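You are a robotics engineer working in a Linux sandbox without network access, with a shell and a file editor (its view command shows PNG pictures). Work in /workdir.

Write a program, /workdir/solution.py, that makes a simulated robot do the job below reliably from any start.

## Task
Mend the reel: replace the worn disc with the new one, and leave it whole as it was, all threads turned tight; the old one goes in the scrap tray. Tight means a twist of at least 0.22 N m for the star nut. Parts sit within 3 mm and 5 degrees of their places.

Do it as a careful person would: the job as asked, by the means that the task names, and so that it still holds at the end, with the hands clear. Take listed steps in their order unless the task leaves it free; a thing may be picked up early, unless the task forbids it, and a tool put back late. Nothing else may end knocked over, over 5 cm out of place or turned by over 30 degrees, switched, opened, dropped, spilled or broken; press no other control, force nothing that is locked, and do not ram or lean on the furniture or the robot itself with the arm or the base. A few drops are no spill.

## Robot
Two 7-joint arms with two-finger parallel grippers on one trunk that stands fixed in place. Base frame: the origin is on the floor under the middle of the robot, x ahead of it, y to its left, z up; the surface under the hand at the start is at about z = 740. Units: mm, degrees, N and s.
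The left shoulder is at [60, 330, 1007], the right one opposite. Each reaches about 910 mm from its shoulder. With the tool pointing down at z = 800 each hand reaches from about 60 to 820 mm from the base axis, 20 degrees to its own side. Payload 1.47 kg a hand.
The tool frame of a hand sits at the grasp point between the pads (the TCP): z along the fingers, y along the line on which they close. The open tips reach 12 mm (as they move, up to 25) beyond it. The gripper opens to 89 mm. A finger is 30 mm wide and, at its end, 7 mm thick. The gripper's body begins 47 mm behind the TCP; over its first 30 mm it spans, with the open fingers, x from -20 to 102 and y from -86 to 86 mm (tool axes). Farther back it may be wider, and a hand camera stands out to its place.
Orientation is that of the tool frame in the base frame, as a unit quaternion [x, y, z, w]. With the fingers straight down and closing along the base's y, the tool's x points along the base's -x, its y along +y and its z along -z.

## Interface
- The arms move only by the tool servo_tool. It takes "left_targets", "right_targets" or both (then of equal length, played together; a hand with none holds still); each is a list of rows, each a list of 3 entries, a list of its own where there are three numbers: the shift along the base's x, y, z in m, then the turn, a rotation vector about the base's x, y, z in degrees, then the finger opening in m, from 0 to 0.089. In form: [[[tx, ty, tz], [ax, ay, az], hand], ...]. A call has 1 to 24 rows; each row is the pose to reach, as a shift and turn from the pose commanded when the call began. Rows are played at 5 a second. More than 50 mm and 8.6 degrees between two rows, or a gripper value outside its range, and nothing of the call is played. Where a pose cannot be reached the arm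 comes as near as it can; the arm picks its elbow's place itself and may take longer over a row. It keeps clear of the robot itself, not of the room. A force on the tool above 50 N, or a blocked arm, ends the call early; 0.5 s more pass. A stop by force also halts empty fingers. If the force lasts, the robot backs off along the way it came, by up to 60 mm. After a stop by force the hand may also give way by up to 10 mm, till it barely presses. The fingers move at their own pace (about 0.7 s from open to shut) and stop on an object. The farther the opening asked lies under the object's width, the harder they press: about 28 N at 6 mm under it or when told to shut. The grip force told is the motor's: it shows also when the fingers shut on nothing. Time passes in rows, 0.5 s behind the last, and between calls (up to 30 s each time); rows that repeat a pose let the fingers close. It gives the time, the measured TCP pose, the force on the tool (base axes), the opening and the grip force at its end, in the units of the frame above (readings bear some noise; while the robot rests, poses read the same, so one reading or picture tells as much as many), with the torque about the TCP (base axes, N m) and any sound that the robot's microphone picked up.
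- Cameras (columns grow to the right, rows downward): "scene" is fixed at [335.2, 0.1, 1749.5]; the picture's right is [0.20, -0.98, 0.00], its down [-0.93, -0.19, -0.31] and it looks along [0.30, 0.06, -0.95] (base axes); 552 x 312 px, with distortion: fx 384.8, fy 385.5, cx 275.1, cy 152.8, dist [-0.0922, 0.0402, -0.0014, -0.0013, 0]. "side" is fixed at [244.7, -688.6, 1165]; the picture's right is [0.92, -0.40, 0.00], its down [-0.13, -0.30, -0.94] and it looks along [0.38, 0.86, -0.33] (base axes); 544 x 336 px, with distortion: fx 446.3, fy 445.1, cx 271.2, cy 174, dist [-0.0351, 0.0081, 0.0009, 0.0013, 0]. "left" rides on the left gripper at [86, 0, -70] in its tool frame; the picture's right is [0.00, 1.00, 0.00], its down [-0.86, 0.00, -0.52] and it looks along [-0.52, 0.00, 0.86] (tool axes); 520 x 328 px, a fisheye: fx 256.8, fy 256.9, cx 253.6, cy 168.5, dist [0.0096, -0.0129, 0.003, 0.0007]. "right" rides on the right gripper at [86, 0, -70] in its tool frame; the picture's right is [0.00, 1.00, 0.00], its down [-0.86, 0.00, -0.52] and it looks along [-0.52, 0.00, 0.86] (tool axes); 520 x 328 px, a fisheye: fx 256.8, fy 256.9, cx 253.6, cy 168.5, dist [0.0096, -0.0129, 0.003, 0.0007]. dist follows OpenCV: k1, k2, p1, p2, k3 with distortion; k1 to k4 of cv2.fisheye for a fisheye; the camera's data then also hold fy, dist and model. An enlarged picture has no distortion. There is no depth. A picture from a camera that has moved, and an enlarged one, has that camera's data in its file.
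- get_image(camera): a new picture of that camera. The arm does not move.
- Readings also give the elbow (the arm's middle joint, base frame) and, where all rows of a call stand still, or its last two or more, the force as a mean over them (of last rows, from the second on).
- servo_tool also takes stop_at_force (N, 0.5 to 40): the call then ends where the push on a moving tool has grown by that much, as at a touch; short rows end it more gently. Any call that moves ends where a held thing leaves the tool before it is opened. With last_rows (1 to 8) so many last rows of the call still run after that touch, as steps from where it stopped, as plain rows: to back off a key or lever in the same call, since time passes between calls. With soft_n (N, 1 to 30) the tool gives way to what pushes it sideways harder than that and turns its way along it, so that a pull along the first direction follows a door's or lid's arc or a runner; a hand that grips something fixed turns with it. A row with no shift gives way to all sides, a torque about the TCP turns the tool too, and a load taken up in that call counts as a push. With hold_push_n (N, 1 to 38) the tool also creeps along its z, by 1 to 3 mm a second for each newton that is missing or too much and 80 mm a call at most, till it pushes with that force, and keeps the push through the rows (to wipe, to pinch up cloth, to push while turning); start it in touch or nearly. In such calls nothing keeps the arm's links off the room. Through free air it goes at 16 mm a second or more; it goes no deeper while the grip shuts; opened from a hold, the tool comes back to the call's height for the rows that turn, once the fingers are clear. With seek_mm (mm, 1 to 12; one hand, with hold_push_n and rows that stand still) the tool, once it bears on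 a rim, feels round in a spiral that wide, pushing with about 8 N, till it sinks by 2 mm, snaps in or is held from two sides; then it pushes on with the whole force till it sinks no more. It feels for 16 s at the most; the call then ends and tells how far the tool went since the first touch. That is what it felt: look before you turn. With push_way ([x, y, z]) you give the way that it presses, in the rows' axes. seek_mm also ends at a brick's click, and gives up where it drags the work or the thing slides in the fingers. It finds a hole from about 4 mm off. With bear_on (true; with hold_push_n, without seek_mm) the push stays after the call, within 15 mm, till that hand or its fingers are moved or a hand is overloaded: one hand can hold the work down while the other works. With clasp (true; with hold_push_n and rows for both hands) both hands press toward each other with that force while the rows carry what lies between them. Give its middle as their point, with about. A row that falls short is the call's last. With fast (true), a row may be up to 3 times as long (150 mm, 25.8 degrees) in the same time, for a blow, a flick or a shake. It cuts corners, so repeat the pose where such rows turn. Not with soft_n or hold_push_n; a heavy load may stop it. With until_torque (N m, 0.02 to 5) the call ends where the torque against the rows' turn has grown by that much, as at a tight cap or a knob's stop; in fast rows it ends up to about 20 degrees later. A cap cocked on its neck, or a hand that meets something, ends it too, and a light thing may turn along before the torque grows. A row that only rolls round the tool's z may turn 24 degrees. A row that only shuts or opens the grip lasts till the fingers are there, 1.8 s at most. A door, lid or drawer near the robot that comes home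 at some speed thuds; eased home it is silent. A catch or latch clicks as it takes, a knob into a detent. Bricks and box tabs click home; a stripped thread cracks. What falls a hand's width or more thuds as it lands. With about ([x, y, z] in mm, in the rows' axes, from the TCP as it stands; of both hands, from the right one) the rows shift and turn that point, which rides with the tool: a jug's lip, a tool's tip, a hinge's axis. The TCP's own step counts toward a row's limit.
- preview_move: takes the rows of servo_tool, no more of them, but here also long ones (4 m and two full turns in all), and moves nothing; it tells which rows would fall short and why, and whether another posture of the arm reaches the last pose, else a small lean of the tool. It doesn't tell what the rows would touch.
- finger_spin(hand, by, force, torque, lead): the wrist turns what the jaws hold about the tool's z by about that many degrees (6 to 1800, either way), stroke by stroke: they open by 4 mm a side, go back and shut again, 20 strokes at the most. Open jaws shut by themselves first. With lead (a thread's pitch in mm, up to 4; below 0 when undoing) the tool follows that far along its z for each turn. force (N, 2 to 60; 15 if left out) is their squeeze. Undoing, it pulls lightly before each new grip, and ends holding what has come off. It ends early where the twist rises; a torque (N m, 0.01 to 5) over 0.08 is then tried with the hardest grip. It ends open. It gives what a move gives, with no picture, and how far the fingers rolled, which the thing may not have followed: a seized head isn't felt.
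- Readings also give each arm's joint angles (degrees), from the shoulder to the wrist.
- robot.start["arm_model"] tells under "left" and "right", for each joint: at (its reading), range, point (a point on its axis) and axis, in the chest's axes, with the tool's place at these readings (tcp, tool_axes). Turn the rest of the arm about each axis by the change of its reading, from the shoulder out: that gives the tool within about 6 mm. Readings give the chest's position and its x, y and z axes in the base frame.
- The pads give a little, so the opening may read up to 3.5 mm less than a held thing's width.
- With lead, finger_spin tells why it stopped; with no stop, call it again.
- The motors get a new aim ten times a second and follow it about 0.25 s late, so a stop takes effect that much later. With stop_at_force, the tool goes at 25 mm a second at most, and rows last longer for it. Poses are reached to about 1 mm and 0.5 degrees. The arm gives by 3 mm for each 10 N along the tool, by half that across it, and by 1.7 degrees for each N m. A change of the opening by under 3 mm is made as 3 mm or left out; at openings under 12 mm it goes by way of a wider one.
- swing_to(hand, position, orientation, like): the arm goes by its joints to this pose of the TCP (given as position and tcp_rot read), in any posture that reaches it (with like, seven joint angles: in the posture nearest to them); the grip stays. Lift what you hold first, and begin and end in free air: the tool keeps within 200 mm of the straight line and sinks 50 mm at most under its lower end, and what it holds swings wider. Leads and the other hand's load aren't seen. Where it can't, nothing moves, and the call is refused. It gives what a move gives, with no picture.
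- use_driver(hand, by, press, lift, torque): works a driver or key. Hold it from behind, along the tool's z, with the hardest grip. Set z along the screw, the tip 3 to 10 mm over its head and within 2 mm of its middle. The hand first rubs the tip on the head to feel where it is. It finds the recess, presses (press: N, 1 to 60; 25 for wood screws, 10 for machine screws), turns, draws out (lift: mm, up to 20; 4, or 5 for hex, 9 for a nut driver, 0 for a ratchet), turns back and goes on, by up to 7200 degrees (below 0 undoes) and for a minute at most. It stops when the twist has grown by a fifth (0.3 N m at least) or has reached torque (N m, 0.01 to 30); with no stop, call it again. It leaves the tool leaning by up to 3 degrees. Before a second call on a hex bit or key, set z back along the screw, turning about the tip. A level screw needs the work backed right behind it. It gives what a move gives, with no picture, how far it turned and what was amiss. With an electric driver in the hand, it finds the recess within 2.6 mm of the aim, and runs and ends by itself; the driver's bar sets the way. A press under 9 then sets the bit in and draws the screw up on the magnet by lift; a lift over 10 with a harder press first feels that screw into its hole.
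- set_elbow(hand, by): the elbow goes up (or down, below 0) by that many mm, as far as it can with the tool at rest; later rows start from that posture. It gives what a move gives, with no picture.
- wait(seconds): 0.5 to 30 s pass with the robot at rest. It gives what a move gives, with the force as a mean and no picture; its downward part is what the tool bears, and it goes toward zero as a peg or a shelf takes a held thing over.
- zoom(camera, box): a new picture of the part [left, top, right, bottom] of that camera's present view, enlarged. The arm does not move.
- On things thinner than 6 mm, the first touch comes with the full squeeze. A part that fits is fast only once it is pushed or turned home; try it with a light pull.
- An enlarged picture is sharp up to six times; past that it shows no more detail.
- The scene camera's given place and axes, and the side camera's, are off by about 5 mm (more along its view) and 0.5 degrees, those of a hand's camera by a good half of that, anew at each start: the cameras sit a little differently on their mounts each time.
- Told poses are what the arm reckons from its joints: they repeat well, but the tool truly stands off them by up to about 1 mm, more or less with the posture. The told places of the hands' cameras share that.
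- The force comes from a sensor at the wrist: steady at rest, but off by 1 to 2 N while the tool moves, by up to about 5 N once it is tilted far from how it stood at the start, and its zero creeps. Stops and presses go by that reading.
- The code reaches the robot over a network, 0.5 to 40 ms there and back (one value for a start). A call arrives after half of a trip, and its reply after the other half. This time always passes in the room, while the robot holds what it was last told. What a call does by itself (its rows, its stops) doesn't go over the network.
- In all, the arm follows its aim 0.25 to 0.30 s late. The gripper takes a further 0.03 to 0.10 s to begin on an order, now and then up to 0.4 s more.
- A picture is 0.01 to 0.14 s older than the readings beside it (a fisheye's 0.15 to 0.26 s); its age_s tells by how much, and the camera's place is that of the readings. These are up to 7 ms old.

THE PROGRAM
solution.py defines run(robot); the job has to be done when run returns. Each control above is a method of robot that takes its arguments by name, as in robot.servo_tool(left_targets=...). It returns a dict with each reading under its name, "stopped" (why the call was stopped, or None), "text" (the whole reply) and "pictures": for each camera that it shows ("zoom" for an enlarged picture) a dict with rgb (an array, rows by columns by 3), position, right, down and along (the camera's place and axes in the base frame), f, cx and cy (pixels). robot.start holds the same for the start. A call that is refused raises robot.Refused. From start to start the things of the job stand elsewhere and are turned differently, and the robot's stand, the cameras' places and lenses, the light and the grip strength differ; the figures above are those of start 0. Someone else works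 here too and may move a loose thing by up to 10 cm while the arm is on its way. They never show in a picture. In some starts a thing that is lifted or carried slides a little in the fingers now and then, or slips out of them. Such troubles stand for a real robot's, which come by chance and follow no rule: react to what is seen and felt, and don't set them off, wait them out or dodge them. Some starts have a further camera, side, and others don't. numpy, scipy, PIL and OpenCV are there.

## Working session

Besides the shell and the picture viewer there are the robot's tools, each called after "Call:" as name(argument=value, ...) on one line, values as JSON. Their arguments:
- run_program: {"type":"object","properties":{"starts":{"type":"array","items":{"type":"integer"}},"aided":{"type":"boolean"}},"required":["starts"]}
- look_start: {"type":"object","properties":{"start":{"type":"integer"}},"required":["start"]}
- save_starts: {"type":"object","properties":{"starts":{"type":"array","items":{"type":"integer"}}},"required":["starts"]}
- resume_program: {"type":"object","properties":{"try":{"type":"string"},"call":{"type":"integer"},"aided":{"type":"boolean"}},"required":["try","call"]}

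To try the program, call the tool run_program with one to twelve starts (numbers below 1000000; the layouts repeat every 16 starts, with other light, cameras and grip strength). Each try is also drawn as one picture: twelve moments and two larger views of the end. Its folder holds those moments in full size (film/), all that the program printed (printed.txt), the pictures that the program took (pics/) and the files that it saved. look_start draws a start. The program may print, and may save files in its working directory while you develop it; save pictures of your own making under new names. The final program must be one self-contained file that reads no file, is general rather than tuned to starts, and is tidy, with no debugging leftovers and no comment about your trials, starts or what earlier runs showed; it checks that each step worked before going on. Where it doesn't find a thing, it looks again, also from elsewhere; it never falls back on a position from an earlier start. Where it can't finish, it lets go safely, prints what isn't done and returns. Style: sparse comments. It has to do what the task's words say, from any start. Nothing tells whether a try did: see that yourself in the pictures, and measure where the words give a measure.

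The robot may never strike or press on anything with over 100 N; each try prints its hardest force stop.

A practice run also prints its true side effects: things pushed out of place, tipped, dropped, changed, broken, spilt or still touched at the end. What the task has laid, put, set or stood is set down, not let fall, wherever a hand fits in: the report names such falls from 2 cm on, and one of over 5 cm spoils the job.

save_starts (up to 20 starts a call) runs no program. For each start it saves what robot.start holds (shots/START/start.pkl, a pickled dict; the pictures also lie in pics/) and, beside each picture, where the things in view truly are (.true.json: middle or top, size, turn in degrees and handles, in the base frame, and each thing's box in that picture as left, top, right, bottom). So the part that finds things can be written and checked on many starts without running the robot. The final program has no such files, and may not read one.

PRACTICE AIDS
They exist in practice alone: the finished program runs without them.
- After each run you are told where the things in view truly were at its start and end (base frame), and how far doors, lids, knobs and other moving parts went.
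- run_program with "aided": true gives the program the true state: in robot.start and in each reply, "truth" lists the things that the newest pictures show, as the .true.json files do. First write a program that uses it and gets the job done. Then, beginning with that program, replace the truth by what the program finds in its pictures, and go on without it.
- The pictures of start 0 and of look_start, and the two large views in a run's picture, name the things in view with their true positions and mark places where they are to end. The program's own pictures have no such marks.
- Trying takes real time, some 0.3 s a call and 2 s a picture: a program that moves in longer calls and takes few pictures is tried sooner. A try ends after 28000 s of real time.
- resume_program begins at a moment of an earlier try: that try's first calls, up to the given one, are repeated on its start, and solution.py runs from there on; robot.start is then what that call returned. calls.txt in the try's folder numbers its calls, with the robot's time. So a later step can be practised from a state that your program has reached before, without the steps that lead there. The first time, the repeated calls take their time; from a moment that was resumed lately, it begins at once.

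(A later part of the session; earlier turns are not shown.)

```bash
cd /workdir && sed -n 1,520p solution.py
```

```text
"""Mend the fishing reel: strip its spindle, scrap the worn disc, rebuild it with the new one.

Millimetres, degrees and newtons in the base frame. A part's frame has its origin in the
middle of its underside and z along its bore.
"""
import itertools
from contextlib import suppress
from dataclasses import dataclass
from functools import partial

import cv2
import numpy as np
from scipy.spatial.transform import Rotation

UP = np.array([0.0, 0.0, 1.0])
UNKNOWN = np.zeros((3, 3))  # the turn of a part that may lie anyhow
BENCH = 740.0       # roughly; it is measured by touch
TRAVEL = 160        # TCP over the bench that clears the reel
SWING = 230         # and from which an arm changes its posture
RUN_IN = 65         # the last stretch to a place on the bench, along the fingers
PALM = 45           # behind the TCP
HAND = 247          # from the wrist to the TCP
SPREAD = 14         # of the open fingers beyond a part's width
WRIST = 160         # travel of the last joint that is used, either way
TILTS = (0, -8, 8, -13, 13, -18, 18, -23, 23, -28, 28)
TILT_RANGE = (-30, 56)  # in which the hand stays off the bench
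OUTLOOKS = ((480, 60), (480, -200), (480, 280), (620, -100), (620, 200), (350, -20), (600, -380), (600, 420))
SURE = 0.45         # share of a part's outline that a picture must show
CHANCE = 0.2        # and what any clutter shows
SEATED = 5.5        # how high a part that is home may appear; the nut's height by touch has the last word
TIGHT = 0.22        # N m
TWIST = 0.36        # N m, what the nut is drawn to
TRIES = 18


def turned(yaw):
    return Rotation.from_euler("z", yaw, degrees=True).as_matrix()


def heading(vector):
    return float(np.degrees(np.arctan2(vector[1], vector[0])))


def wrap(angle, period=360):
    return (angle + period / 2) % period - period / 2


def outside_box(x, y, half_x, half_y):
    return np.maximum(abs(x) - half_x, abs(y) - half_y)


def unit(vectors):
    return vectors / (np.linalg.norm(vectors, axis=-1, keepdims=True) + 1e-12)


def apart(a, b):
    return float(np.hypot(a[0] - b[0], a[1] - b[1]))


# ---------------------------------------------------------------- the parts

def samples(point, tangent, wall, face, radius=0.0):
    """Rows for points on an edge: place, direction, normals of the two faces that meet there, radius.

    A radius marks the outline of a round wall, which lies that far beside the point as seen."""
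    return np.hstack([*np.broadcast_arrays(point, tangent, wall, face), np.full((len(point), 1), radius)])


def loop(radius, z, count, face, wall=1, x=0.0, lobes=0.0):
    angle = np.linspace(0, 2 * np.pi, count, endpoint=False) + 0.01
    r = radius + lobes * np.cos(6 * angle)
    out = np.stack([np.cos(angle), np.sin(angle), 0 * angle], 1)
    tangent = unit(r[:, None] * np.cross(UP, out) - (6 * lobes * np.sin(6 * angle))[:, None] * out)
    return samples(r[:, None] * out + [x, 0, z], tangent, wall * out, face * UP)


def sides(radius, low, high, x=0.0):
    line = np.linspace([x, 0, low], [x, 0, high], int((high - low) / 3) + 2)
    return np.vstack([samples(line, UP, 0, 0, side * radius) for side in (-1, 1)])


def ridges(radius, low, high):
    return np.vstack([samples(np.linspace(low, high, 4)[:, None] * UP + radius * out, UP, out, 0)
                      for out in turned(np.arange(0, 360, 60))[:, :, 0]])


def bar(first, last, z, face):
    line = np.linspace([first, 0, z], [last, 0, z], (last - first) // 3)
    return np.vstack([samples(line + 5.6 * out, [1, 0, 0], out, face * UP)
                      for out in np.array([[0, -1, 0], [0, 1, 0]])])


def drum(radius, height, count=48, x=0.0, waist=0.0, foot=0.7):
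    return np.vstack([loop(radius - 0.3, height - 0.3, count, 1, x=x),
                      loop(radius - 0.2, foot, count * 2 // 3, -1, x=x),
                      sides(radius - waist, 1.5 + waist, height - 1.5 - waist, x)])


def bore(height, radius=3.7):
    return np.vstack([loop(radius, height, 12, 1, wall=0), loop(radius, 0, 12, -1, wall=0)])


@dataclass(frozen=True, eq=False)
class Part:
    name: str
    width: float        # between the pads
    height: float       # of its top face
    seat: float         # of its underside over the bench, when it is in the reel
    hold: float         # of the fingertips over its underside
    extent: float       # radius that takes in all of it
    colour: str
    edges: np.ndarray
    period: float = 0   # of its outline in yaw; parts with none are round, and alike on both faces

    @property
    def middle(self):
        return UP * self.height / 2

    @property
    def mark(self):
        """The point that bears its colour."""
        return KNOB if self.period == 360 else self.middle

    def lowest(self, turns):
        """Height of its lowest point over its origin."""
        return (turns[..., 2, :] @ self.edges[:, :3].T).min(-1)

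    def level(self, bore):
        """The hand's tilt at which it is upright, if its bore points this way in the tool frame."""
        return wrap(heading((-bore[2], bore[0])) - 25, 360 if self.period else 180) + 25

    def flipped(self, place, turn):
        """The pose that looks most like this one, the other face up."""
        return place + turn[:, 2] * (self.height + 3 * (self.period == 60)), turn * [1, -1, -1]

    def turns(self):
        """All the ways in which it may lie, coarsely."""
        if self.period == 360:
            angles = itertools.product(range(0, 360, 4), (-24, -12, 0, 12, 24), range(0, 360, 30))
            return Rotation.from_euler("ZYX", list(angles), degrees=True).as_matrix()
        angles = [(way, lean, spin) for lean in range(0, 181 if self.period else 91, 10)
                  for spin in range(0, int(self.period) or 1, 12)
                  for way in np.linspace(0, 360, 1 + int(30 * np.sin(np.radians(lean))), endpoint=False)]
        return Rotation.from_euler("ZYZ", angles, degrees=True).as_matrix()


KNOB = np.array([61.0, 0, 19])
DISC_EDGES = np.vstack([drum(19, 9), bore(9)])
NEW_DISC = Part("new disc", 38, 9, 36, 2, 19, "cork", DISC_EDGES)
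WORN_DISC = Part("worn disc", 38, 9, 36, 2, 19, "dark", DISC_EDGES)
SPOOL = Part("spool", 54, 34, 45, 10, 27, "blue or yellow", np.vstack([drum(27, 34, waist=2.5), bore(34)]))
CRANK = Part("crank", 22, 12, 79, 2, 69, "dark", np.vstack([
    drum(10.8, 11.7, 32, foot=0), bore(12, 3.5), drum(7.8, 11.7, 20, x=-34, foot=0.3),
    bar(16, 48, 4, 1), bar(14, 64, 0.6, -1), bar(-24, -14, 4, 1), bar(-24, -14, 0.6, -1),
    loop(9.2, 26.3, 12, 1, wall=0, x=KNOB[0]), loop(5.5, 31.4, 8, 0, x=KNOB[0]), sides(8.6, 13, 26, KNOB[0])]), 360)
COLLAR = Part("collar", 22, 10, 91, 2, 11, "red", np.vstack([drum(11, 10), bore(10)]))
NUT = Part("star nut", 33, 13, 101, 2.5, 19, "gold", np.vstack([
    loop(16, 13, 72, 1, lobes=2.5), loop(16, 3, 72, -1, lobes=2.5), loop(7.8, 0.3, 32, -1, wall=0),
    ridges(18.5, 4.5, 11.5), bore(13, 3.3)]), 60)

TRAY_SIZE = (120, 100, 24)
TRAY_FLOOR = 4
SPINDLE_TOP = 112.6     # over the bench
REEL_BOXES = {          # the middle of the underside, from the spindle's foot, and the size
    "base": ((25, 0, 0), (150, 120, 16)),
    "foot": ((50, 0, 16), (24, 14, 18)),
    "rod": ((75, 4, 15), (28, 326, 28)),
    "ferrule": ((75, -175, 24), (12, 36, 11)),
    "spindle": ((0, 0, 0), (6, 6, SPINDLE_TOP)),
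}
NUT_TRAVEL = 6.3        # along the thread
PITCH = 1.0


# ---------------------------------------------------------------- pictures

class View:
    """A picture and its camera; `shift` corrects the camera's told place."""

    def __init__(self, picture, shift=0.0):
        self.picture = picture
        self.origin = np.asarray(picture["position"], float) + shift
        self.axes = np.array([picture["right"], picture["down"], picture["along"]], float)
        self.clear = np.ones(picture["rgb"].shape[:2], np.uint8)
        self.fields = {}

    def hide(self, corners):
        cv2.fillConvexPoly(self.clear, cv2.convexHull(self.project(corners).astype(np.int32)), 0)

    def project(self, points):
        pic = self.picture
        x, y, z = np.moveaxis((np.asarray(points, float) - self.origin) @ self.axes.T, -1, 0)
        k = pic.get("dist")
        if pic.get("model") == "fisheye":
            r = np.hypot(x, y) + 1e-9
            t = np.arctan2(r, z)
            scale = t * np.polyval([k[3], k[2], k[1], k[0], 1], t * t) / r
            x, y = x * scale, y * scale
        else:
            x, y = x / np.maximum(z, 1e-3), y / np.maximum(z, 1e-3)
            if k is not None:
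                r2 = np.minimum(x * x + y * y, 1.5)
                scale = np.polyval([k[4], k[1], k[0], 1], r2)
                x, y = (x * scale + 2 * k[2] * x * y + k[3] * (r2 + 2 * x * x),
                        y * scale + 2 * k[3] * x * y + k[2] * (r2 + 2 * y * y))
        return np.stack([pic["f"] * x + pic["cx"], pic.get("fy", pic["f"]) * y + pic["cy"]], -1)

    def scale(self, point):
        """Pixels a millimetre there."""
        return self.picture["f"] / np.linalg.norm(point - self.origin)

    def sample(self, image, pixels):
        grid = pixels.reshape(-1, pixels.shape[-2], 2).astype(np.float32)
        rows = [cv2.remap(image, grid[i:i + 30000], None, cv2.INTER_LINEAR)
                for i in range(0, len(grid), 30000)]
        return np.concatenate(rows).reshape(*pixels.shape[:-1], -1)

    def field(self, blur):
        """Thinned edges as doubled-angle vectors, spread by `blur` pixels."""
        if not self.fields:
            image = np.sqrt(self.picture["rgb"].astype(np.float32) + 6)
            image = cv2.GaussianBlur(image, (0, 0), 1.4)
            gx, gy = (cv2.Sobel(image, cv2.CV_32F, *d) for d in ((1, 0), (0, 1)))
            doubled = np.stack([(gx * gx - gy * gy).sum(2), 2 * (gx * gy).sum(2)], -1)
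            power = np.linalg.norm(doubled, axis=2) + 1e-9
            strength = np.sqrt(power)
            angle = np.arctan2(doubled[..., 1], doubled[..., 0]) / 2
            floor = max(0.5, 2 * float(np.median(strength)))
            thin = cv2.Canny(*((100 * strength * f(angle)).astype(np.int16) for f in (np.cos, np.sin)),
                             80 * floor, 100 * floor, L2gradient=True) > 0
            self.fields[0] = doubled * (thin * strength / (strength + floor) / power)[..., None]
        blur = round(max(blur, 1.0), 1)
        if blur not in self.fields:
            spread = cv2.GaussianBlur(self.fields[0], (0, 0), blur) * (2.5 * blur)
            size = np.linalg.norm(spread, axis=2, keepdims=True) + 1e-9
            self.fields[blur] = (spread * np.tanh(1.5 * size) / size).astype(np.float32)
        return self.fields[blur]

    def trace(self, edges, places, turns):
        """Pixels of the edges at each of these poses, and the field's weights there: none where they are hidden."""
        point, tangent, wall, face = (edges[:, i:i + 3] @ turns.transpose(0, 2, 1) for i in (0, 3, 6, 9))
        point, radius = point + places[:, None], edges[:, 12]
        sight = unit(self.origin - point)
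        shown = ((wall * sight).sum(-1) > 0.35) | ((face * sight).sum(-1) > 0.15)
        if radius.any():
            beside = np.cross(tangent, sight)
            shown |= (radius != 0) & (np.linalg.norm(beside, axis=-1) > 0.75)
            point = point + radius[:, None] * unit(beside)
        pixels = self.project(point)
        du, dv = np.moveaxis(unit(self.project(point + 0.1 * tangent) - pixels), -1, 0)
        weights = np.stack([dv * dv - du * du, -2 * du * dv], -1) * (shown / shown.sum(1, keepdims=True))[..., None]
        return pixels, weights

    def match(self, edges, places, turns, blur):
        """How well the edges, put at each of these poses, lie on the picture's edges (0 to 1)."""
        pixels, weights = self.trace(edges, places, turns)
        return (self.sample(self.field(blur * self.scale(places[0])), pixels) * weights).sum((1, 2))

    def at_height(self, points, z):
        """What lies at this height and appears where these points do."""
        rays = np.array(points) - self.origin
        return self.origin + rays * ((z - self.origin[2]) / rays[..., 2])[..., None]

    def search(self, part, mark, span, bench):
        """Fits, the best first, of a part that rests anyhow with its mark within `span` of this point as seen."""
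        turns, sight = part.turns(), unit(mark - self.origin)
        steps = np.arange(-span, span + 1, 1.6)
        marks = mark + np.array(list(itertools.product(steps, steps))) @ unit(np.cross(sight, self.axes[[1, 0]]))
        field = self.field(1.1 * self.scale(mark))
        shifts = (self.project(marks) - self.project(mark)).astype(np.float32)
        supports = bench + np.array([0, 14] if part is CRANK else [0, 14, 28])
        turns, heights = np.tile(turns, (len(supports), 1, 1)), np.repeat(supports, len(turns))
        heights = heights + (turns @ part.mark)[:, 2] - part.lowest(turns)
        pixels, weights = (a.astype(np.float32) for a in
                           self.trace(part.edges[::2], self.at_height(mark, heights) - turns @ part.mark, turns))
        scores = np.array([np.einsum("tnc,tnc->t", self.sample(field, pixels + shift), weights) for shift in shifts])
        scores = (scores - CHANCE) * np.sqrt(weights.any(2).sum(1), dtype=np.float32)
        found = []
        for _ in range(6):
            i, j = np.unravel_index(np.argmax(scores), scores.shape)
            place = self.at_height(marks[i], heights[j]) - turns[j] @ part.mark
            found.append(fit_anyhow([self], part, place, turns[j], bench))
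            alike = turns[:, :, 2] @ turns[j, :, 2] > 0.93
            if part is CRANK:
                alike &= turns[:, :, 0] @ turns[j, :, 0] > 0.98
            scores[np.ix_(np.linalg.norm(marks - marks[i], axis=1) < 6, alike)] = -np.inf
        return sorted(found, key=lambda fit: -fit[0])

    def fit(self, edges, pose, spans, steps):
        """Best values, and their score, for `pose` (rows of values -> places, turns) within ±spans."""
        steps = np.where(np.array(spans) > 0, steps, 0.0)
        axes = [np.arange(-(span // step), span // step + 1) * step if span else [0.0]
                for span, step in zip(spans, steps)]
        values = np.array(list(itertools.product(*axes)))
        edges = edges[self.trace(edges, *pose(values[::len(values) // 40 + 1]))[1].any((0, 2))]
        scores = np.concatenate([self.match(edges[::2], *pose(values[i:i + 3000]), 1.0)
                                 for i in range(0, len(values), 3000)])
        around = np.unique(np.array(list(itertools.product((-1, 0, 1), repeat=len(steps)))) * steps, axis=0)
        results = []
        for _ in range(4):
            best = values[np.argmax(scores)]
            scores[(np.abs(values - best) <= 1.5 * steps).all(1)] = -1
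            for size, blur in ((0.5, 0.6), (0.25, 0.35), (0.1, 0.3)):
                for _ in range(6):
                    near = best + size * around
                    fine = self.match(edges, *pose(near), blur)
                    best, before = near[np.argmax(fine)], best
                    if np.allclose(best, before):
                        break
            results.append((float(fine.max()), best))
        score, best = max(results, key=lambda result: result[0])
        return best, score


def fit_level(view, part, place, span, yaw=0.0, swing=None, depth=0.0):
    """Place, yaw and score of an upright part near `place`; `depth` frees its height."""
    sight = (view.origin - place) / (view.origin - place)[2]

    def pose(values):
        return place + values[:, :3] @ [[1, 0, 0], [0, 1, 0], sight], turned(yaw + values[:, 3])
    swing = part.period / 2 if swing is None else swing
    best, score = view.fit(part.edges, pose, (span, span, depth, swing),
                           (1.5, 1.5, 5.0, 130 / (part.extent + 3)))
    return pose(best[None])[0][0], yaw + best[3], score


def fit_on_axis(view, part, seat, rise):
    """Height over its seat, yaw and score of a part on the spindle; the crank may sag there."""
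    across, sag = view.axes[0] * [1, 1, 0], 4 * (part is CRANK)

    def pose(values):
        turns = Rotation.from_euler("ZY", values[:, 2:] + [0, sag], degrees=True).as_matrix()
        middles = seat + part.middle + np.outer(values[:, 0] + rise / 2, UP) + np.outer(values[:, 1], across)
        return middles - turns @ part.middle, turns
    best, score = view.fit(part.edges, pose, (rise / 2 + 3, 1.5, part.period / 2, sag),
                           (2.0, 1.5, 130 / (part.extent + 3), 4.0))
    return best[0] + rise / 2, best[2], score


def fit_held(view, part, place, yaw, closing):
    """Place, tilt about the closing line, yaw and score of a part between the pads."""
    face = place + part.height * UP
    sight = (view.origin - face) / np.linalg.norm(view.origin - face)
    across = np.cross(closing, sight)

    def pose(values):
        turns = Rotation.from_rotvec(np.outer(values[:, 2], closing), degrees=True).as_matrix()
        places = face + values[:, [0, 1, 4]] @ [across, sight, closing] - part.height * turns[:, :, 2]
        return places, turns @ turned(yaw + values[:, 3])
    swing = 4 if part is CRANK else 0
    best, score = view.fit(part.edges, pose, (9, 8, 20, swing, 0.5), (1.2, 4.0, 4.0, 2.0, 1.0))
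    return pose(best[None])[0][0], best[2], yaw + best[3], score


def fit_anyhow(views, part, place, turn, bench):
    """Weight of evidence, score, place and turn of a part that lies anyhow, from its rough pose in the first view."""
    def best(places, turns, blur):
        scores = np.mean([view.match(part.edges, places, turns, blur) for view in views], axis=0)
        scores -= 0.03 * np.maximum(bench - 3 - places[:, 2] - part.lowest(turns), 0)
        return places[np.argmax(scores)], turns[np.argmax(scores)], float(scores.max())
    random, sight = np.random.default_rng(0), unit(place - views[0].origin)
    if len(views) > 1:
        place, turn, _ = best(place + np.outer(np.arange(-24, 25), sight), np.tile(turn, (49, 1, 1)), 1.2)
    for size, blur in np.repeat([(2.0, 1.2), (1.0, 0.8), (0.4, 0.6 if len(views) > 1 else 0.4)], 6, axis=0):
        shift, spin, depth = random.normal(size=(3, 120, 3)) * size * (random.random((3, 120, 3)) < 0.6)
        shift, spin = 0.6 * shift + 3 * depth[:, :1] * sight, spin / min(part.extent, 20)
        shift[0] = spin[0] = 0
        turns = turn @ Rotation.from_rotvec(spin * ([1, 0.4, 0.3] if part is CRANK else 1)).as_matrix()
        place, turn, score = best(place + (turn - turns) @ part.middle + shift, turns, blur)
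    shown = sum(view.trace(part.edges, place[None], turn[None])[1].any(2).sum() for view in views)
    return (score - CHANCE) * np.sqrt(shown), score, place, turn


def fit_all_round(views, part, mark, bench):
    """The same from several views, when only the place of the part's mark is roughly known."""
    fits = []
    for i, view in enumerate(views):
        for _, _, place, turn in view.search(part, mark, 9, bench)[:2]:
            for pose in [(place, turn)] + [part.flipped(place, turn)] * bool(part.period):
                fits.append(fit_anyhow(views[i:] + views[:i], part, *pose, bench))
    return max(fits, key=lambda fit: fit[0])


class Chart:
    """A picture laid flat on a level plane, its colours reckoned against the green of the bench."""

    CELL = 2.0
    XY = np.stack(np.meshgrid(np.arange(200, 1000, CELL), np.arange(-620, 620, CELL), indexing="ij"), -1)

    def __init__(self, view, z):
        self.view, self.z = view, z
        pixels = view.project(self.points(z))
        rgb = view.sample(view.picture["rgb"], pixels).astype(np.float32)
        red, green, blue = np.moveaxis(rgb, -1, 0)
        greenish = (green > 1.08 * red) & (green > 1.03 * blue) & (green > 40)
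        bench = np.median(rgb[greenish], axis=0) if greenish.sum() > 500 else np.array([90, 120, 90])
        ratio = np.log((rgb + 8) / (bench + 8))
        warm, cool = ratio[..., 0] - ratio[..., 1], ratio[..., 2] - ratio[..., 1]
        light = np.log((rgb.sum(-1) + 1) / bench.sum())
        bare = (abs(warm) < 0.13) & (abs(cool) < 0.2) & (light > -1.1)
        self.seen = view.sample(view.clear, pixels)[..., 0] > 0
        self.bare = (cv2.medianBlur(bare.astype(np.uint8), 5) > 0) & self.seen
        dark = light < 1.3 * np.minimum(cool, 0) - np.where(warm > 0.17, 0.1, 0.9)
        self.masks = {
            "cork": (warm > 0.36) & (warm < 0.75) & (cool < -0.12) & (cool > -0.7) & (light > -0.3),
            "dark": (warm < 0.92) & (cool < 0.45) & dark,
            "gold": (warm > 0.2) & (warm < 0.75) & ((cool < -0.9) | (light > 0.55 + 0.6 * cool) & (cool < 0.05)),
            "red": warm > 0.92,
            "blue": (cool > 0.45) & (warm < 0),
            "yellow": (warm > 0.03) & (warm < 0.33) & (cool < -0.45) & (light > -0.6),
            "paper": (warm > 0.13) & (warm < 0.45) & (cool > -0.05) & (cool < 0.4) & (light > 0.15),
        }
        self.masks["blue or yellow"] = self.masks["blue"] | self.masks["yellow"]

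    @classmethod
    def points(cls, z):
        return np.dstack([cls.XY, np.full(cls.XY.shape[:2], z)])

    @classmethod
    def share(cls, mask, outer, inner=-1):
        """For each cell, the share of the ring around it that the mask covers."""
        steps = np.arange(-(outer // cls.CELL), outer // cls.CELL + 1) * cls.CELL
        radius = np.hypot(*np.meshgrid(steps, steps))
        ring = ((radius <= outer) & (radius > inner)).astype(np.float32)
        return cv2.filter2D(mask.astype(np.float32), -1, ring / ring.sum())

    @classmethod
    def distance(cls, point):
        return np.linalg.norm(cls.XY - np.asarray(point)[:2], axis=-1)

    @classmethod
    def signed_distance(cls, mask):
        """From the mask's edge, below zero inside it."""
        outside, inside = (cv2.distanceTransform(m.astype(np.uint8), cv2.DIST_L2, 5) for m in (~mask, mask))
        return np.minimum(outside, 1000) * cls.CELL - inside * cls.CELL

    @classmethod
    def grown(cls, mask, *steps):
        for step in steps:
            mask = cls.signed_distance(mask) < step
        return mask

    @classmethod
    def at(cls, layer, points):
        cells = np.rint((np.asarray(points)[..., :2] - cls.XY[0, 0]) / cls.CELL).astype(int)
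        cells = np.clip(cells, 0, np.array(layer.shape) - 1)
        return layer[cells[..., 0], cells[..., 1]]

    @classmethod
    def peaks(cls, score, least, count=4):
        found = []
        while len(found) < count and score.max() > least:
            point = cls.XY[np.unravel_index(np.argmax(score), score.shape)]
            found.append((point, float(score.max())))
            score = np.where(cls.distance(point) < 30, 0, score)
        return found

    def spots(self, part, bonus=0.0):
        """Likely places of a part's mark, each with a score."""
        mask, radius = self.masks[part.colour], part.width / 2
        inside = 0.75 * self.share(mask, 0.7 * radius) + 0.25 * self.share(mask, radius)
        around = self.share(mask, radius + 20, radius + 10) + self.share(self.masks["paper"], 60)
        return self.peaks(np.where(inside > 0.15, inside - around + bonus, 0), 0.2)

    def behind(self, points):
        """Where on the chart these points appear."""
        return self.view.at_height(points, self.z)

    def cover(self, points):
        """The cells that a body with these corners hides."""
        cells = np.rint((self.behind(points)[:, :2] - self.XY[0, 0]) / self.CELL).astype(np.int32)
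        return cv2.fillConvexPoly(np.zeros(self.bare.shape, np.uint8), cv2.convexHull(cells[:, ::-1]), 1) > 0

    def cover_box(self, middle, turn, size):
        corners = np.array(list(itertools.product((-0.5, 0.5), (-0.5, 0.5), (0, 1)))) * size
        return self.cover(middle + corners @ turn.T)

    def in_tray(self, place):
        """Whether the tray's red lies all round a disc."""
        return self.at(self.share(self.masks["red"], 28, 22), place) > 0.6

    def reels(self):
        """Likely places of the whole reel: the spool's blue beside its yellow line."""
        blue, yellow = (self.share(self.masks[colour], 32) for colour in ("blue", "yellow"))
        return self.peaks(np.sqrt(np.maximum(blue * yellow, 0)) - 0.3 * self.share(self.masks["paper"], 50), 0.04)

    def trays(self):
        """Middle and heading of the long side of each red patch of the tray's size."""
        red = cv2.morphologyEx(self.masks["red"].astype(np.uint8), cv2.MORPH_OPEN, np.ones((5, 5), np.uint8))
        found = []
        for outline in cv2.findContours(red, cv2.RETR_EXTERNAL, cv2.CHAIN_APPROX_SIMPLE)[0]:
            points = self.XY[outline[:, 0, 1], outline[:, 0, 0]].astype(np.float32)
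            middle, (a, b), angle = cv2.minAreaRect(points)
            misfit = abs(max(a, b) - TRAY_SIZE[0]) + abs(min(a, b) - TRAY_SIZE[1])
            if misfit < 35 and cv2.contourArea(points) > 0.7 * a * b:
                found.append((misfit, np.array(middle), angle if a > b else angle + 90))
        return [tray[1:] for tray in sorted(found, key=lambda tray: tray[0])]


# ---------------------------------------------------------------- the arms

class Missed(Exception):
    """A step went wrong and may be tried again."""


class Hopeless(Exception):
    """Trying again would not help."""


class Slipped(Missed):
    def __init__(self, part, place):
        super().__init__(f"the {part.name} slipped out of the fingers")
        self.part, self.place = part, place


def attitude(yaw, tilt=0.0):
    """The tool pointing down, turned by `yaw` and tipped about its closing line, the camera up."""
    return Rotation.from_euler("ZY", [yaw, tilt + 180], degrees=True)
```

```bash
cd /workdir && sed -n 520,1000p solution.py
```

```text
def tip_reach(opening):
    """The fingertips swing on an arc: how far they stand beyond the TCP."""
    return np.sqrt(55 ** 2 - (opening / 2 - 9) ** 2) - 30


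def hand_outline(opening):
    """Points on the fingers, body and camera, in the tool frame."""
    points = [(x, side * (opening / 2 + thick), tip_reach(opening) - up)
              for x in np.linspace(-15, 15, 11) for side in (-1, 1)
              for up, thick in ((0, 0), (0, 3.5), (0, 7), (10, 10), (20, 13), (35, 24), (50, 36))]
    points += [(x, y, -PALM) for x in (-20, 20) for y in np.linspace(-1, 1, 9) * (opening / 2 + 42)]
    points += [(x, y, z) for x in (45, 65, 85, 102) for y in (-25, 0, 25) for z in (-PALM, -90)]
    points += [(55 * np.cos(a), 55 * np.sin(a), z) for a in np.arange(8) * np.pi / 4 for z in (-100, -200)]
    return np.array(points)


def finger_corners(opening):
    return np.array([[(x, side * (opening / 2 + thick), tip_reach(opening) - up) for x in (-17, 17)
                      for up, thick in ((-2, -2), (-2, 10), (50, -2), (50, 42))] for side in (-1, 1)])


class Arm:
    """One arm. Its pose is x, y, z, yaw, tilt; `aim` and `turn` follow what the motors were told."""

    def __init__(self, robot, side):
        self.robot, self.side, self.reply = robot, side, robot.start
        self.sign = 1 if side == "left" else -1
        self.shoulder = (np.array(self.reply["chest position"])
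                         + np.array(self.reply["arm_model"][side]["point"][0]) @ np.array(self.reply["chest axes"]))
        self.lens = self.reply["pictures"][side]
        inverse = self.rotation.inv()
        self.mount = {key: inverse.apply(self.lens[key]) for key in ("right", "down", "along")}
        self.mount_place = inverse.apply(self.lens["position"] - self.position)
        self.lens_error, self.calibrated = np.zeros(3), False
        self.pose = self.measured(self.wrist + 160 * self.sign)
        self.aim, self.turn = self.position, self.rotation
        self.opening = min(self.width, 89.0)
        self.cramped = False        # a move fell short in its present posture
        self.part = None            # what it holds,
        self.span = 0.0             # how wide that is between the pads,
        self.grasp = np.zeros(3)    # its origin
        self.part_turn = np.eye(3)  # and its axes in the tool frame,
        self.first_sight = None     # and how the camera saw it when it was gripped

    def reading(self, name):
        return np.array(self.reply[f"{self.side}_{name}"], float)

    @property
    def position(self):
        return self.reading("position")

    @property
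    def rotation(self):
        return Rotation.from_quat(self.reading("tcp_rot"))

    @property
    def width(self):
        return float(self.reading("width"))

    @property
    def joints(self):
        return self.reading("joint angles")

    @property
    def wrist(self):
        """The last joint's angle, growing with yaw."""
        return self.sign * self.joints[6]

    @property
    def level(self):
        """The tilt at which the held part is level."""
        return self.part.level(self.part_turn[:, 2])

    def held_turn(self, yaw, tilt):
        return attitude(yaw, tilt).as_matrix() @ self.part_turn

    def hang(self, yaw, tilt):
        """From the TCP to the spot under the held part's middle that is level with its lowest point."""
        points = np.vstack([self.part.middle, self.part.edges[:, :3]]) @ self.part_turn.T + self.grasp
        points = attitude(yaw, tilt).apply(np.vstack([points, hand_outline(self.span)]))
        return np.array([*points[0, :2], points[:, 2].min()])

    def measured(self, near_yaw):
        _, closing, along = self.rotation.as_matrix().T
        yaw = near_yaw + wrap(heading(closing) - 90 - near_yaw)
        return np.array([*self.position, yaw, -np.degrees(np.arcsin(along @ turned(yaw)[:, 0]))])

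    def take_stock(self, yaw):
        self.pose, self.aim, self.turn = self.measured(yaw), self.position, self.rotation

    def reaches(self, place, yaw=0.0, tilt=0.0):
        along = attitude(yaw, tilt).apply(UP)
        line = place - HAND * along - self.shoulder
        axial = line @ along
        return np.hypot(axial, np.linalg.norm(np.cross(line, along), axis=-1) - 76) < 641

    def within_reach(self, place, yaw, tilt):
        place = np.array(place, float)
        while not self.reaches(place, yaw, tilt):
            place[:2] += 0.005 * (self.shoulder - place)[:2]
        return place

    def move(self, place=None, z=None, yaw=None, tilt=None, opening=None, step=45, roll=8, rest=0, **options):
        """Go straight to a pose; False if a stop that was asked for came on the way."""
        goal = self.pose.copy()
        for index, value in ((slice(3), place), (2, z), (3, yaw), (4, tilt)):
            if value is not None:
                goal[index] = value
        if opening is not None:
            self.opening = opening
        for _ in range(2):
            change = goal - self.pose
            count = max(1, np.linalg.norm(change[:3]) / step, abs(change[3]) / roll + abs(change[4]) / 8)
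            poses = np.vstack([np.linspace(self.pose, goal, int(np.ceil(count)) + 1)[1:]] + [goal] * rest)
            for batch in np.array_split(poses, np.ceil(len(poses) / 24)):
                if place is None and z is None:     # rows of pure roll or grip carry no correction
                    self.aim, self.turn = self.pose[:3].copy(), attitude(*self.pose[3:])
                if not self.play(batch, options):
                    break
            else:
                return True
            if self.reply["stopped"]:
                return False
            self.raise_elbow()
        self.cramped = True
        raise Missed(f"the {self.side} arm does not reach")

    def play(self, poses, options):
        """One call of the servo; False if it was stopped or fell short."""
        rows = [[((pose[:3] - self.aim) / 1000).tolist(),
                 (attitude(*pose[3:]) * self.turn.inv()).as_rotvec(degrees=True).tolist(),
                 float(self.opening) / 1000] for pose in poses]
        wrist = self.wrist
        self.reply = self.robot.servo_tool(**{f"{self.side}_targets": rows}, **options)
        stopped, goal = self.reply["stopped"], poses[-1]
        measured = self.measured(self.pose[3] + self.wrist - wrist)
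        short = not stopped and "hold_push_n" not in options and abs(measured - goal).max() > 6
        if short or "hold_push_n" in options:
            self.take_stock(measured[3])
        else:
            self.pose = np.where(abs(goal - self.pose) > 0.01, measured, goal) if stopped else goal.copy()
            self.aim, self.turn = self.pose[:3].copy(), attitude(*self.pose[3:])
            if not stopped and np.linalg.norm(self.reading("ft_force")) < 3:
                self.aim += 0.25 * (self.position - self.aim)
                self.turn = Rotation.from_rotvec(0.25 * (self.rotation * self.turn.inv()).as_rotvec()) * self.turn
        if self.part and self.width < self.span - 6:
            part, self.part = self.part, None
            raise Slipped(part, self.position)
        if stopped and not options:
            raise Missed(f"the {self.side} arm was {stopped}")
        return not (stopped or short)

    def swing(self, place, yaw):
        """Go by the joints into the posture that reaches far: upper arm forward, elbow up."""
        self.reply = self.robot.swing_to(hand=self.side, position=[float(v) for v in place],
                                         orientation=attitude(yaw).as_quat().tolist(),
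                                         like=[0, 30, 15, 95, 5, 65, float(self.sign * yaw - 160)])
        self.take_stock(yaw)

    def raise_elbow(self):
        self.reply = self.robot.set_elbow(hand=self.side, by=120)
        self.take_stock(self.pose[3])

    def lower(self, z, step=4, force=4, way=-UP):
        """Feel the way down to `z`; how far above it the tool came to rest."""
        self.move(self.pose[:3] + way * (z - self.pose[2]) / way[2], step=step, stop_at_force=force)
        return self.position[2] - z

    def grip(self, part, span):
        self.move(opening=max(span - 12, 0))
        slack = 5 if part is NUT else 1.5
        if not -slack - 2 < self.width - span < slack:
            self.move(opening=min(89, max(span, self.width) + SPREAD))
            raise Missed(f"the fingers did not close on the {part.name}")
        self.span = self.width

    def hold(self, part, place, turn):
        inverse = attitude(*self.pose[3:]).inv().as_matrix()
        self.part, self.grasp, self.part_turn = part, inverse @ (place - self.pose[:3]), inverse @ turn

    def release(self):
        self.part = None
        self.move(opening=self.span + SPREAD)

    def let_go(self):
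        """Open the fingers if they still press on something."""
        if self.opening < self.width - 3:
            self.move(opening=min(89, self.width + SPREAD))

    def sight_held(self):
        """The held part's offset (tool x and z), tilt and yaw as they appear, and how sure that is."""
        expected = self.position + self.rotation.apply(self.grasp)
        view = self.close_up(expected + self.part.height * UP, self.part.extent + 15)
        yaw = heading(self.held_turn(*self.pose[3:])[:, 0])
        place, tilt, seen_yaw, score = fit_held(view, self.part, expected, yaw, self.rotation.apply([0, 1, 0]))
        x, _, z = self.rotation.inv().apply(place - expected)
        return np.array([x, z, tilt, seen_yaw - yaw]), score

    def view(self, picture=None):
        picture = picture or self.robot.get_image(camera=self.side)["pictures"][self.side]
        view = View(picture, self.rotation.apply(self.lens_error))
        for corners in finger_corners(self.width):
            view.hide(self.position + self.rotation.apply(corners + self.lens_error))
        return view

    def close_up(self, point, half):
        """An enlarged view of `half` mm around a point."""
        camera = {key: self.rotation.apply(axis) for key, axis in self.mount.items()}
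        view = View({**self.lens, **camera, "position": self.position + self.rotation.apply(self.mount_place)})
        size = np.array(self.lens["rgb"].shape[1::-1])
        middle = np.clip(view.project(point), 10, size - 10)
        half = max(20, half * view.scale(point))
        box = [int(v) for v in (*np.maximum(middle - half, 0), *np.minimum(middle + half, size))]
        picture = self.robot.zoom(camera=self.side, box=box)["pictures"]["zoom"]
        return View(picture, self.rotation.apply(self.lens_error))


# ---------------------------------------------------------------- the job

@dataclass
class Sighting:
    place: np.ndarray
    turn: np.ndarray
    mounted: bool = False

    @property
    def yaw(self):
        return heading(self.turn[:, 0])

    @property
    def upright(self):
        return self.turn[2, 2] > 0.999

    def points(self, part):
        return self.place + part.edges[:, :3] @ self.turn.T


@dataclass
class Grasp:
    cost: float
    arm: Arm
    yaw: float
    tilt: float
    tcp: np.ndarray
    span: float
    plain: bool = False     # straight down on the middle of an upright part

    @property
    def way(self):
        return attitude(self.yaw, self.tilt).apply(UP)


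class Job:
    def __init__(self, robot):
        self.robot = robot
        self.arms = [Arm(robot, "left"), Arm(robot, "right")]
        self.main = self.arms[0]
        self.bench = BENCH
        self.axis = self.tray = self.tray_yaw = self.crank_yaw = self.card_gap = None
        self.last = {}          # where each part was last seen or left
        self.fallen = set()     # parts that have not been set down since they slipped
        self.tried = []         # places and yaws of moves to the bench that came to nothing
        self.bare = self.paper = np.zeros(Chart.XY.shape[:2], bool)

    def steps(self):
        yield "find the reel", self.survey
        for part in (NUT, COLLAR, CRANK, SPOOL):
            yield f"take off the {part.name}", partial(self.strip, part)
        yield "put the worn disc in the scrap tray", self.scrap
        for part in (NEW_DISC, SPOOL, CRANK, COLLAR):
            yield f"put on the {part.name}", partial(self.mount, part)
        yield "screw on the star nut and tighten it", self.fasten

    def persist(self, step):
        """Repeat a step until it finds itself done."""
        for _ in range(TRIES):
            try:
                self.free_hands()
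                if step():
                    return True
            except (Missed, self.robot.Refused) as trouble:
                print(f"Trying again: {trouble}")
                if isinstance(trouble, Slipped):
                    self.fallen.add(trouble.part)
                    self.last[trouble.part] = Sighting(trouble.place, UNKNOWN)
            except Exception as trouble:
                print(f"Giving up: {trouble}")
                break
        return False

    def free_hands(self):
        for arm in self.arms:
            if arm.cramped:
                self.unwind(arm)
            if arm.part:
                self.park(arm)
            elif arm.pose[2] < self.bench + TRAVEL - 1:
                arm.let_go()
                self.rise(arm)

    # ------------------------------------------------------------ getting about

    def nearest(self, spot):
        return min(self.arms, key=lambda arm: apart(arm.shoulder, spot))

    def looker(self, spot):
        return self.main if self.main.reaches([*spot[:2], self.bench + TRAVEL]) else self.nearest(spot)

    def seat(self, part):
        return np.array([*self.axis, self.bench + part.seat])

    def seated(self, part):
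        return Sighting(self.seat(part), turned(self.crank_yaw), mounted=True)

    def clear_height(self, arm, tilt):
        """The TCP's height over the bench at which hand and load pass over the reel."""
        return SPINDLE_TOP + 6 - arm.hang(0, tilt)[2] if arm.part else TRAVEL

    def rise(self, arm):
        z = self.bench + self.clear_height(arm, arm.pose[4])
        if arm.pose[2] < z - 1:
            if abs(arm.pose[4]) > 2 and arm.pose[2] < self.bench + RUN_IN and apart(arm.pose, self.axis) > 25:
                arm.move(arm.pose[:3] - RUN_IN * arm.rotation.apply(UP), step=15)
            arm.move(arm.within_reach([*arm.pose[:2], z], *arm.pose[3:]), step=15 if arm.part else 25)

    def rest(self, arm):
        return np.array([440, 480 * arm.sign, self.bench + 260])

    def withdraw(self, arm):
        if np.linalg.norm(arm.pose[:3] - self.rest(arm)) > 1:
            self.rise(arm)
            arm.move(self.rest(arm), yaw=90 * arm.sign, tilt=0)

    def unwind(self, arm):
        """Rise as far as a cramped arm can, and swing it into an easy posture."""
        if not arm.part:
            arm.let_go()
        with suppress(Missed):
            arm.move(z=max(arm.pose[2], self.bench + SWING), step=15)
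        arm.cramped = False
        if arm.position[2] > self.bench + TRAVEL + 20:
            arm.swing(self.rest(arm), 90 * arm.sign)

    def hover(self, arm, spot, yaw=None, tilt=0.0, height=None, opening=None):
        """Bring one hand over a spot, as near as it reaches, with the other out of the way."""
        for other in self.arms:
            if other is not arm:
                self.withdraw(other)
        self.rise(arm)
        yaw = 90 * arm.sign if yaw is None else yaw
        height = height or max(self.clear_height(arm, step) for step in np.linspace(arm.pose[4], tilt, 5))
        place = arm.within_reach([*spot[:2], self.bench + height], yaw, tilt)
        if not arm.part and arm.joints[1] < 0 and apart(place, arm.shoulder) > 470:
            arm.move(z=max(arm.pose[2], self.bench + SWING))
            arm.swing(arm.within_reach([*place[:2], self.bench + SWING], yaw, 0), yaw)
        if abs(arm.pose - [*place, yaw, tilt]).max() > 0.3 or opening not in (None, arm.opening):
            arm.move(place, yaw=yaw, tilt=tilt, opening=opening, rest=1)

    def approach(self, grasp, opening=None):
        start = grasp.tcp - RUN_IN * grasp.way
        self.hover(grasp.arm, start, grasp.yaw, grasp.tilt, opening=opening)
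        grasp.arm.move(start, step=25)

    def yaws(self, arm, yaw, period):
        """Hand yaws that are `yaw` and some periods, the handiest first."""
        first = 55 + (arm.sign * yaw - 55) % period
        return sorted(arm.sign * np.arange(first, 305, period), key=lambda option: abs(abs(option) - 90))

    def grip_yaws(self, arm, part, yaw):
        return self.yaws(arm, yaw, min(part.period, 180)) if part.period else self.yaws(arm, 0, 10)

    def reel_yaw(self):
        return self.yaws(self.main, self.crank_yaw, 180)[0]

    # ------------------------------------------------------------ room

    def blocks(self):
        """Middle of the underside, turn and size of the reel's fixed pieces and of the tray."""
        turn = turned(self.crank_yaw + 90)
        blocks = {name: ([*self.axis, self.bench] + turn @ middle, turn, size)
                  for name, (middle, size) in REEL_BOXES.items()}
        if self.tray is not None:
            blocks["tray"] = np.array([*self.tray, self.bench]), turned(self.tray_yaw), TRAY_SIZE
        return blocks

    def solids(self, points):
        """For each thing of known shape: how far these points lie outside its outline, and its height."""
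        for name, (middle, turn, size) in self.blocks().items():
            x, y, _ = ((points - middle) @ turn).T
            outside = outside_box(x, y, size[0] / 2, size[1] / 2)
            if name == "tray":
                yield outside, TRAY_FLOOR
                outside = abs(outside + 2.5) - 2.5
            yield outside, middle[2] + size[2] - self.bench
        radius = np.linalg.norm(points[..., :2] - self.axis, axis=-1)
        yield from ((radius - 40, 28), (radius - 12, 36))
        for part, found in self.last.items():
            if found.mounted:
                yield radius - part.width / 2, part.seat + part.height

    def support(self, place):
        return self.bench + max([0] + [top for outside, top in self.solids(place) if outside < 0])

    def room(self, view, wanted):
        """A function giving how far points appear from all else than the solids and the wanted part."""
        chart = Chart(view, self.bench)
        known = np.any([chart.cover_box(*block) for block in self.blocks().values()], axis=0)
        for part, found in self.last.items():
            if part is wanted or found.mounted:
                points = found.points(part)
                known |= chart.cover(np.vstack([points, points * [1, 1, 0] + self.bench * UP]))
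        room = Chart.signed_distance(Chart.grown(~chart.bare & ~known, -3, 5))
        return lambda points: Chart.at(room, chart.behind(points))

    def risk(self, points, room):
        """What it costs to put the hand's points here: inf at tall things, by degrees at low ones."""
        height = points[:, 2] - self.bench
        if (Chart.at(self.card_gap, points) + 0.25 * height).min() < 2 or height.min() < 0.5:
            return np.inf
        risk = 0.0
        for outside, top in self.solids(points):
            depth = np.minimum(3 - outside, top + 1 - height).max()
            if depth > 0:
                risk += 10 + 12 * depth if depth < 4 else np.inf
        gaps, height = room(points[height < 44]), height[height < 44]
        risk += 2.5 * np.clip(8 - gaps[height < 27].min(initial=8), 0, 20)
        return risk + np.clip(6 - gaps.min(initial=6), 0, 12)

    def plan(self, options, room):
        """The safest and plainest of these grasps, if there is any."""
        for grasp in options:
            grasp.cost += abs(grasp.tilt) + abs(abs(grasp.yaw) - 90) / 30
            grasp.cost += sum(max(0, 40 - 2 * abs(wrap(grasp.yaw - yaw, 180)))
                              for spot, yaw in self.tried if apart(spot, grasp.tcp) < 20)
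        best, least = None, np.inf
        for grasp in sorted(options, key=lambda grasp: grasp.cost):
            if grasp.cost < least and all(grasp.arm.reaches(grasp.tcp - back * grasp.way, grasp.yaw, grasp.tilt)
                                          for back in (0, RUN_IN)):
                outline = np.vstack([hand_outline(grasp.span), hand_outline(grasp.span + SPREAD)])
                cost = grasp.cost + self.risk(grasp.tcp + attitude(grasp.yaw, grasp.tilt).apply(outline), room)
                if cost < least:
                    best, least = grasp, cost
        return best

    def upright_grasps(self, part, found, favourite):
        for arm, tilt, shift in itertools.product(self.arms, TILTS, (0, -9, 9)):
            plain = tilt == shift == 0
            cost = 15 * (arm is not favourite or not plain) + abs(shift)
            for yaw in self.grip_yaws(arm, part, found.yaw) if shift * tilt == 0 else []:
                tcp = found.place - attitude(yaw, tilt).apply(grasp_of(part, tilt) + [shift, 0, 0])
                yield Grasp(cost, arm, yaw, tilt, tcp, part.width, plain)

    def any_grasps(self, part, found, favourite):
        """Grasps of a part that lies anyhow; best are those from which tilting the hand rights it."""
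        along, across, bore = found.turn.T
        if part is CRANK:
            handles = [(part.middle, across, part.width), (KNOB + 6 * UP, along, 18)]
        elif part is NUT:
            handles = [(part.middle, found.turn @ turned(yaw)[0], 33 if yaw % 60 else 37)
                       for yaw in range(0, 180, 30 if bore[2] > -0.5 else 60)]
        else:
            handles = [(part.middle, unit(np.cross(UP, bore)), part.width)]
        for point, closing, span in [*handles, (part.middle, bore, part.height)]:
            slope = np.degrees(np.arcsin(min(abs(closing[2]), 1)))
            for arm in self.arms if slope < 35 else []:
                for yaw, tilt in itertools.product(self.yaws(arm, heading(closing) - 90, 180), TILTS):
                    rotation = attitude(yaw, tilt)
                    level = part.level(rotation.inv().apply(bore))
                    left = 90 if closing is bore else abs(level - np.clip(level, *TILT_RANGE))
                    cost = slope + 2 * np.clip(left - 25, 0, 35) + 4 * max(left - 98, 0) + 15 * (arm is not favourite)
                    for shift, depth in itertools.product((0,) if span == 18 else (0, -10, 10), (5, 2.5)):
                        tcp = found.place + found.turn @ point - rotation.apply([shift, 0, tip_reach(span) - depth])
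                        yield Grasp(cost + abs(shift) / 2 + 10 - 2 * depth, arm, yaw, tilt, tcp, span)

    def free_spot(self, holder, yaw, tilt):
        """An open place on the bench for the held part, with nothing on the way to it from the reel."""
        part, room = holder.part, Chart.signed_distance(~self.bare)
        arms = self.arms if part in (NEW_DISC, WORN_DISC) or holder is not self.main else [holder]
        reach, in_way = Chart.distance(self.axis), 0
        for other, found in self.last.items():
```

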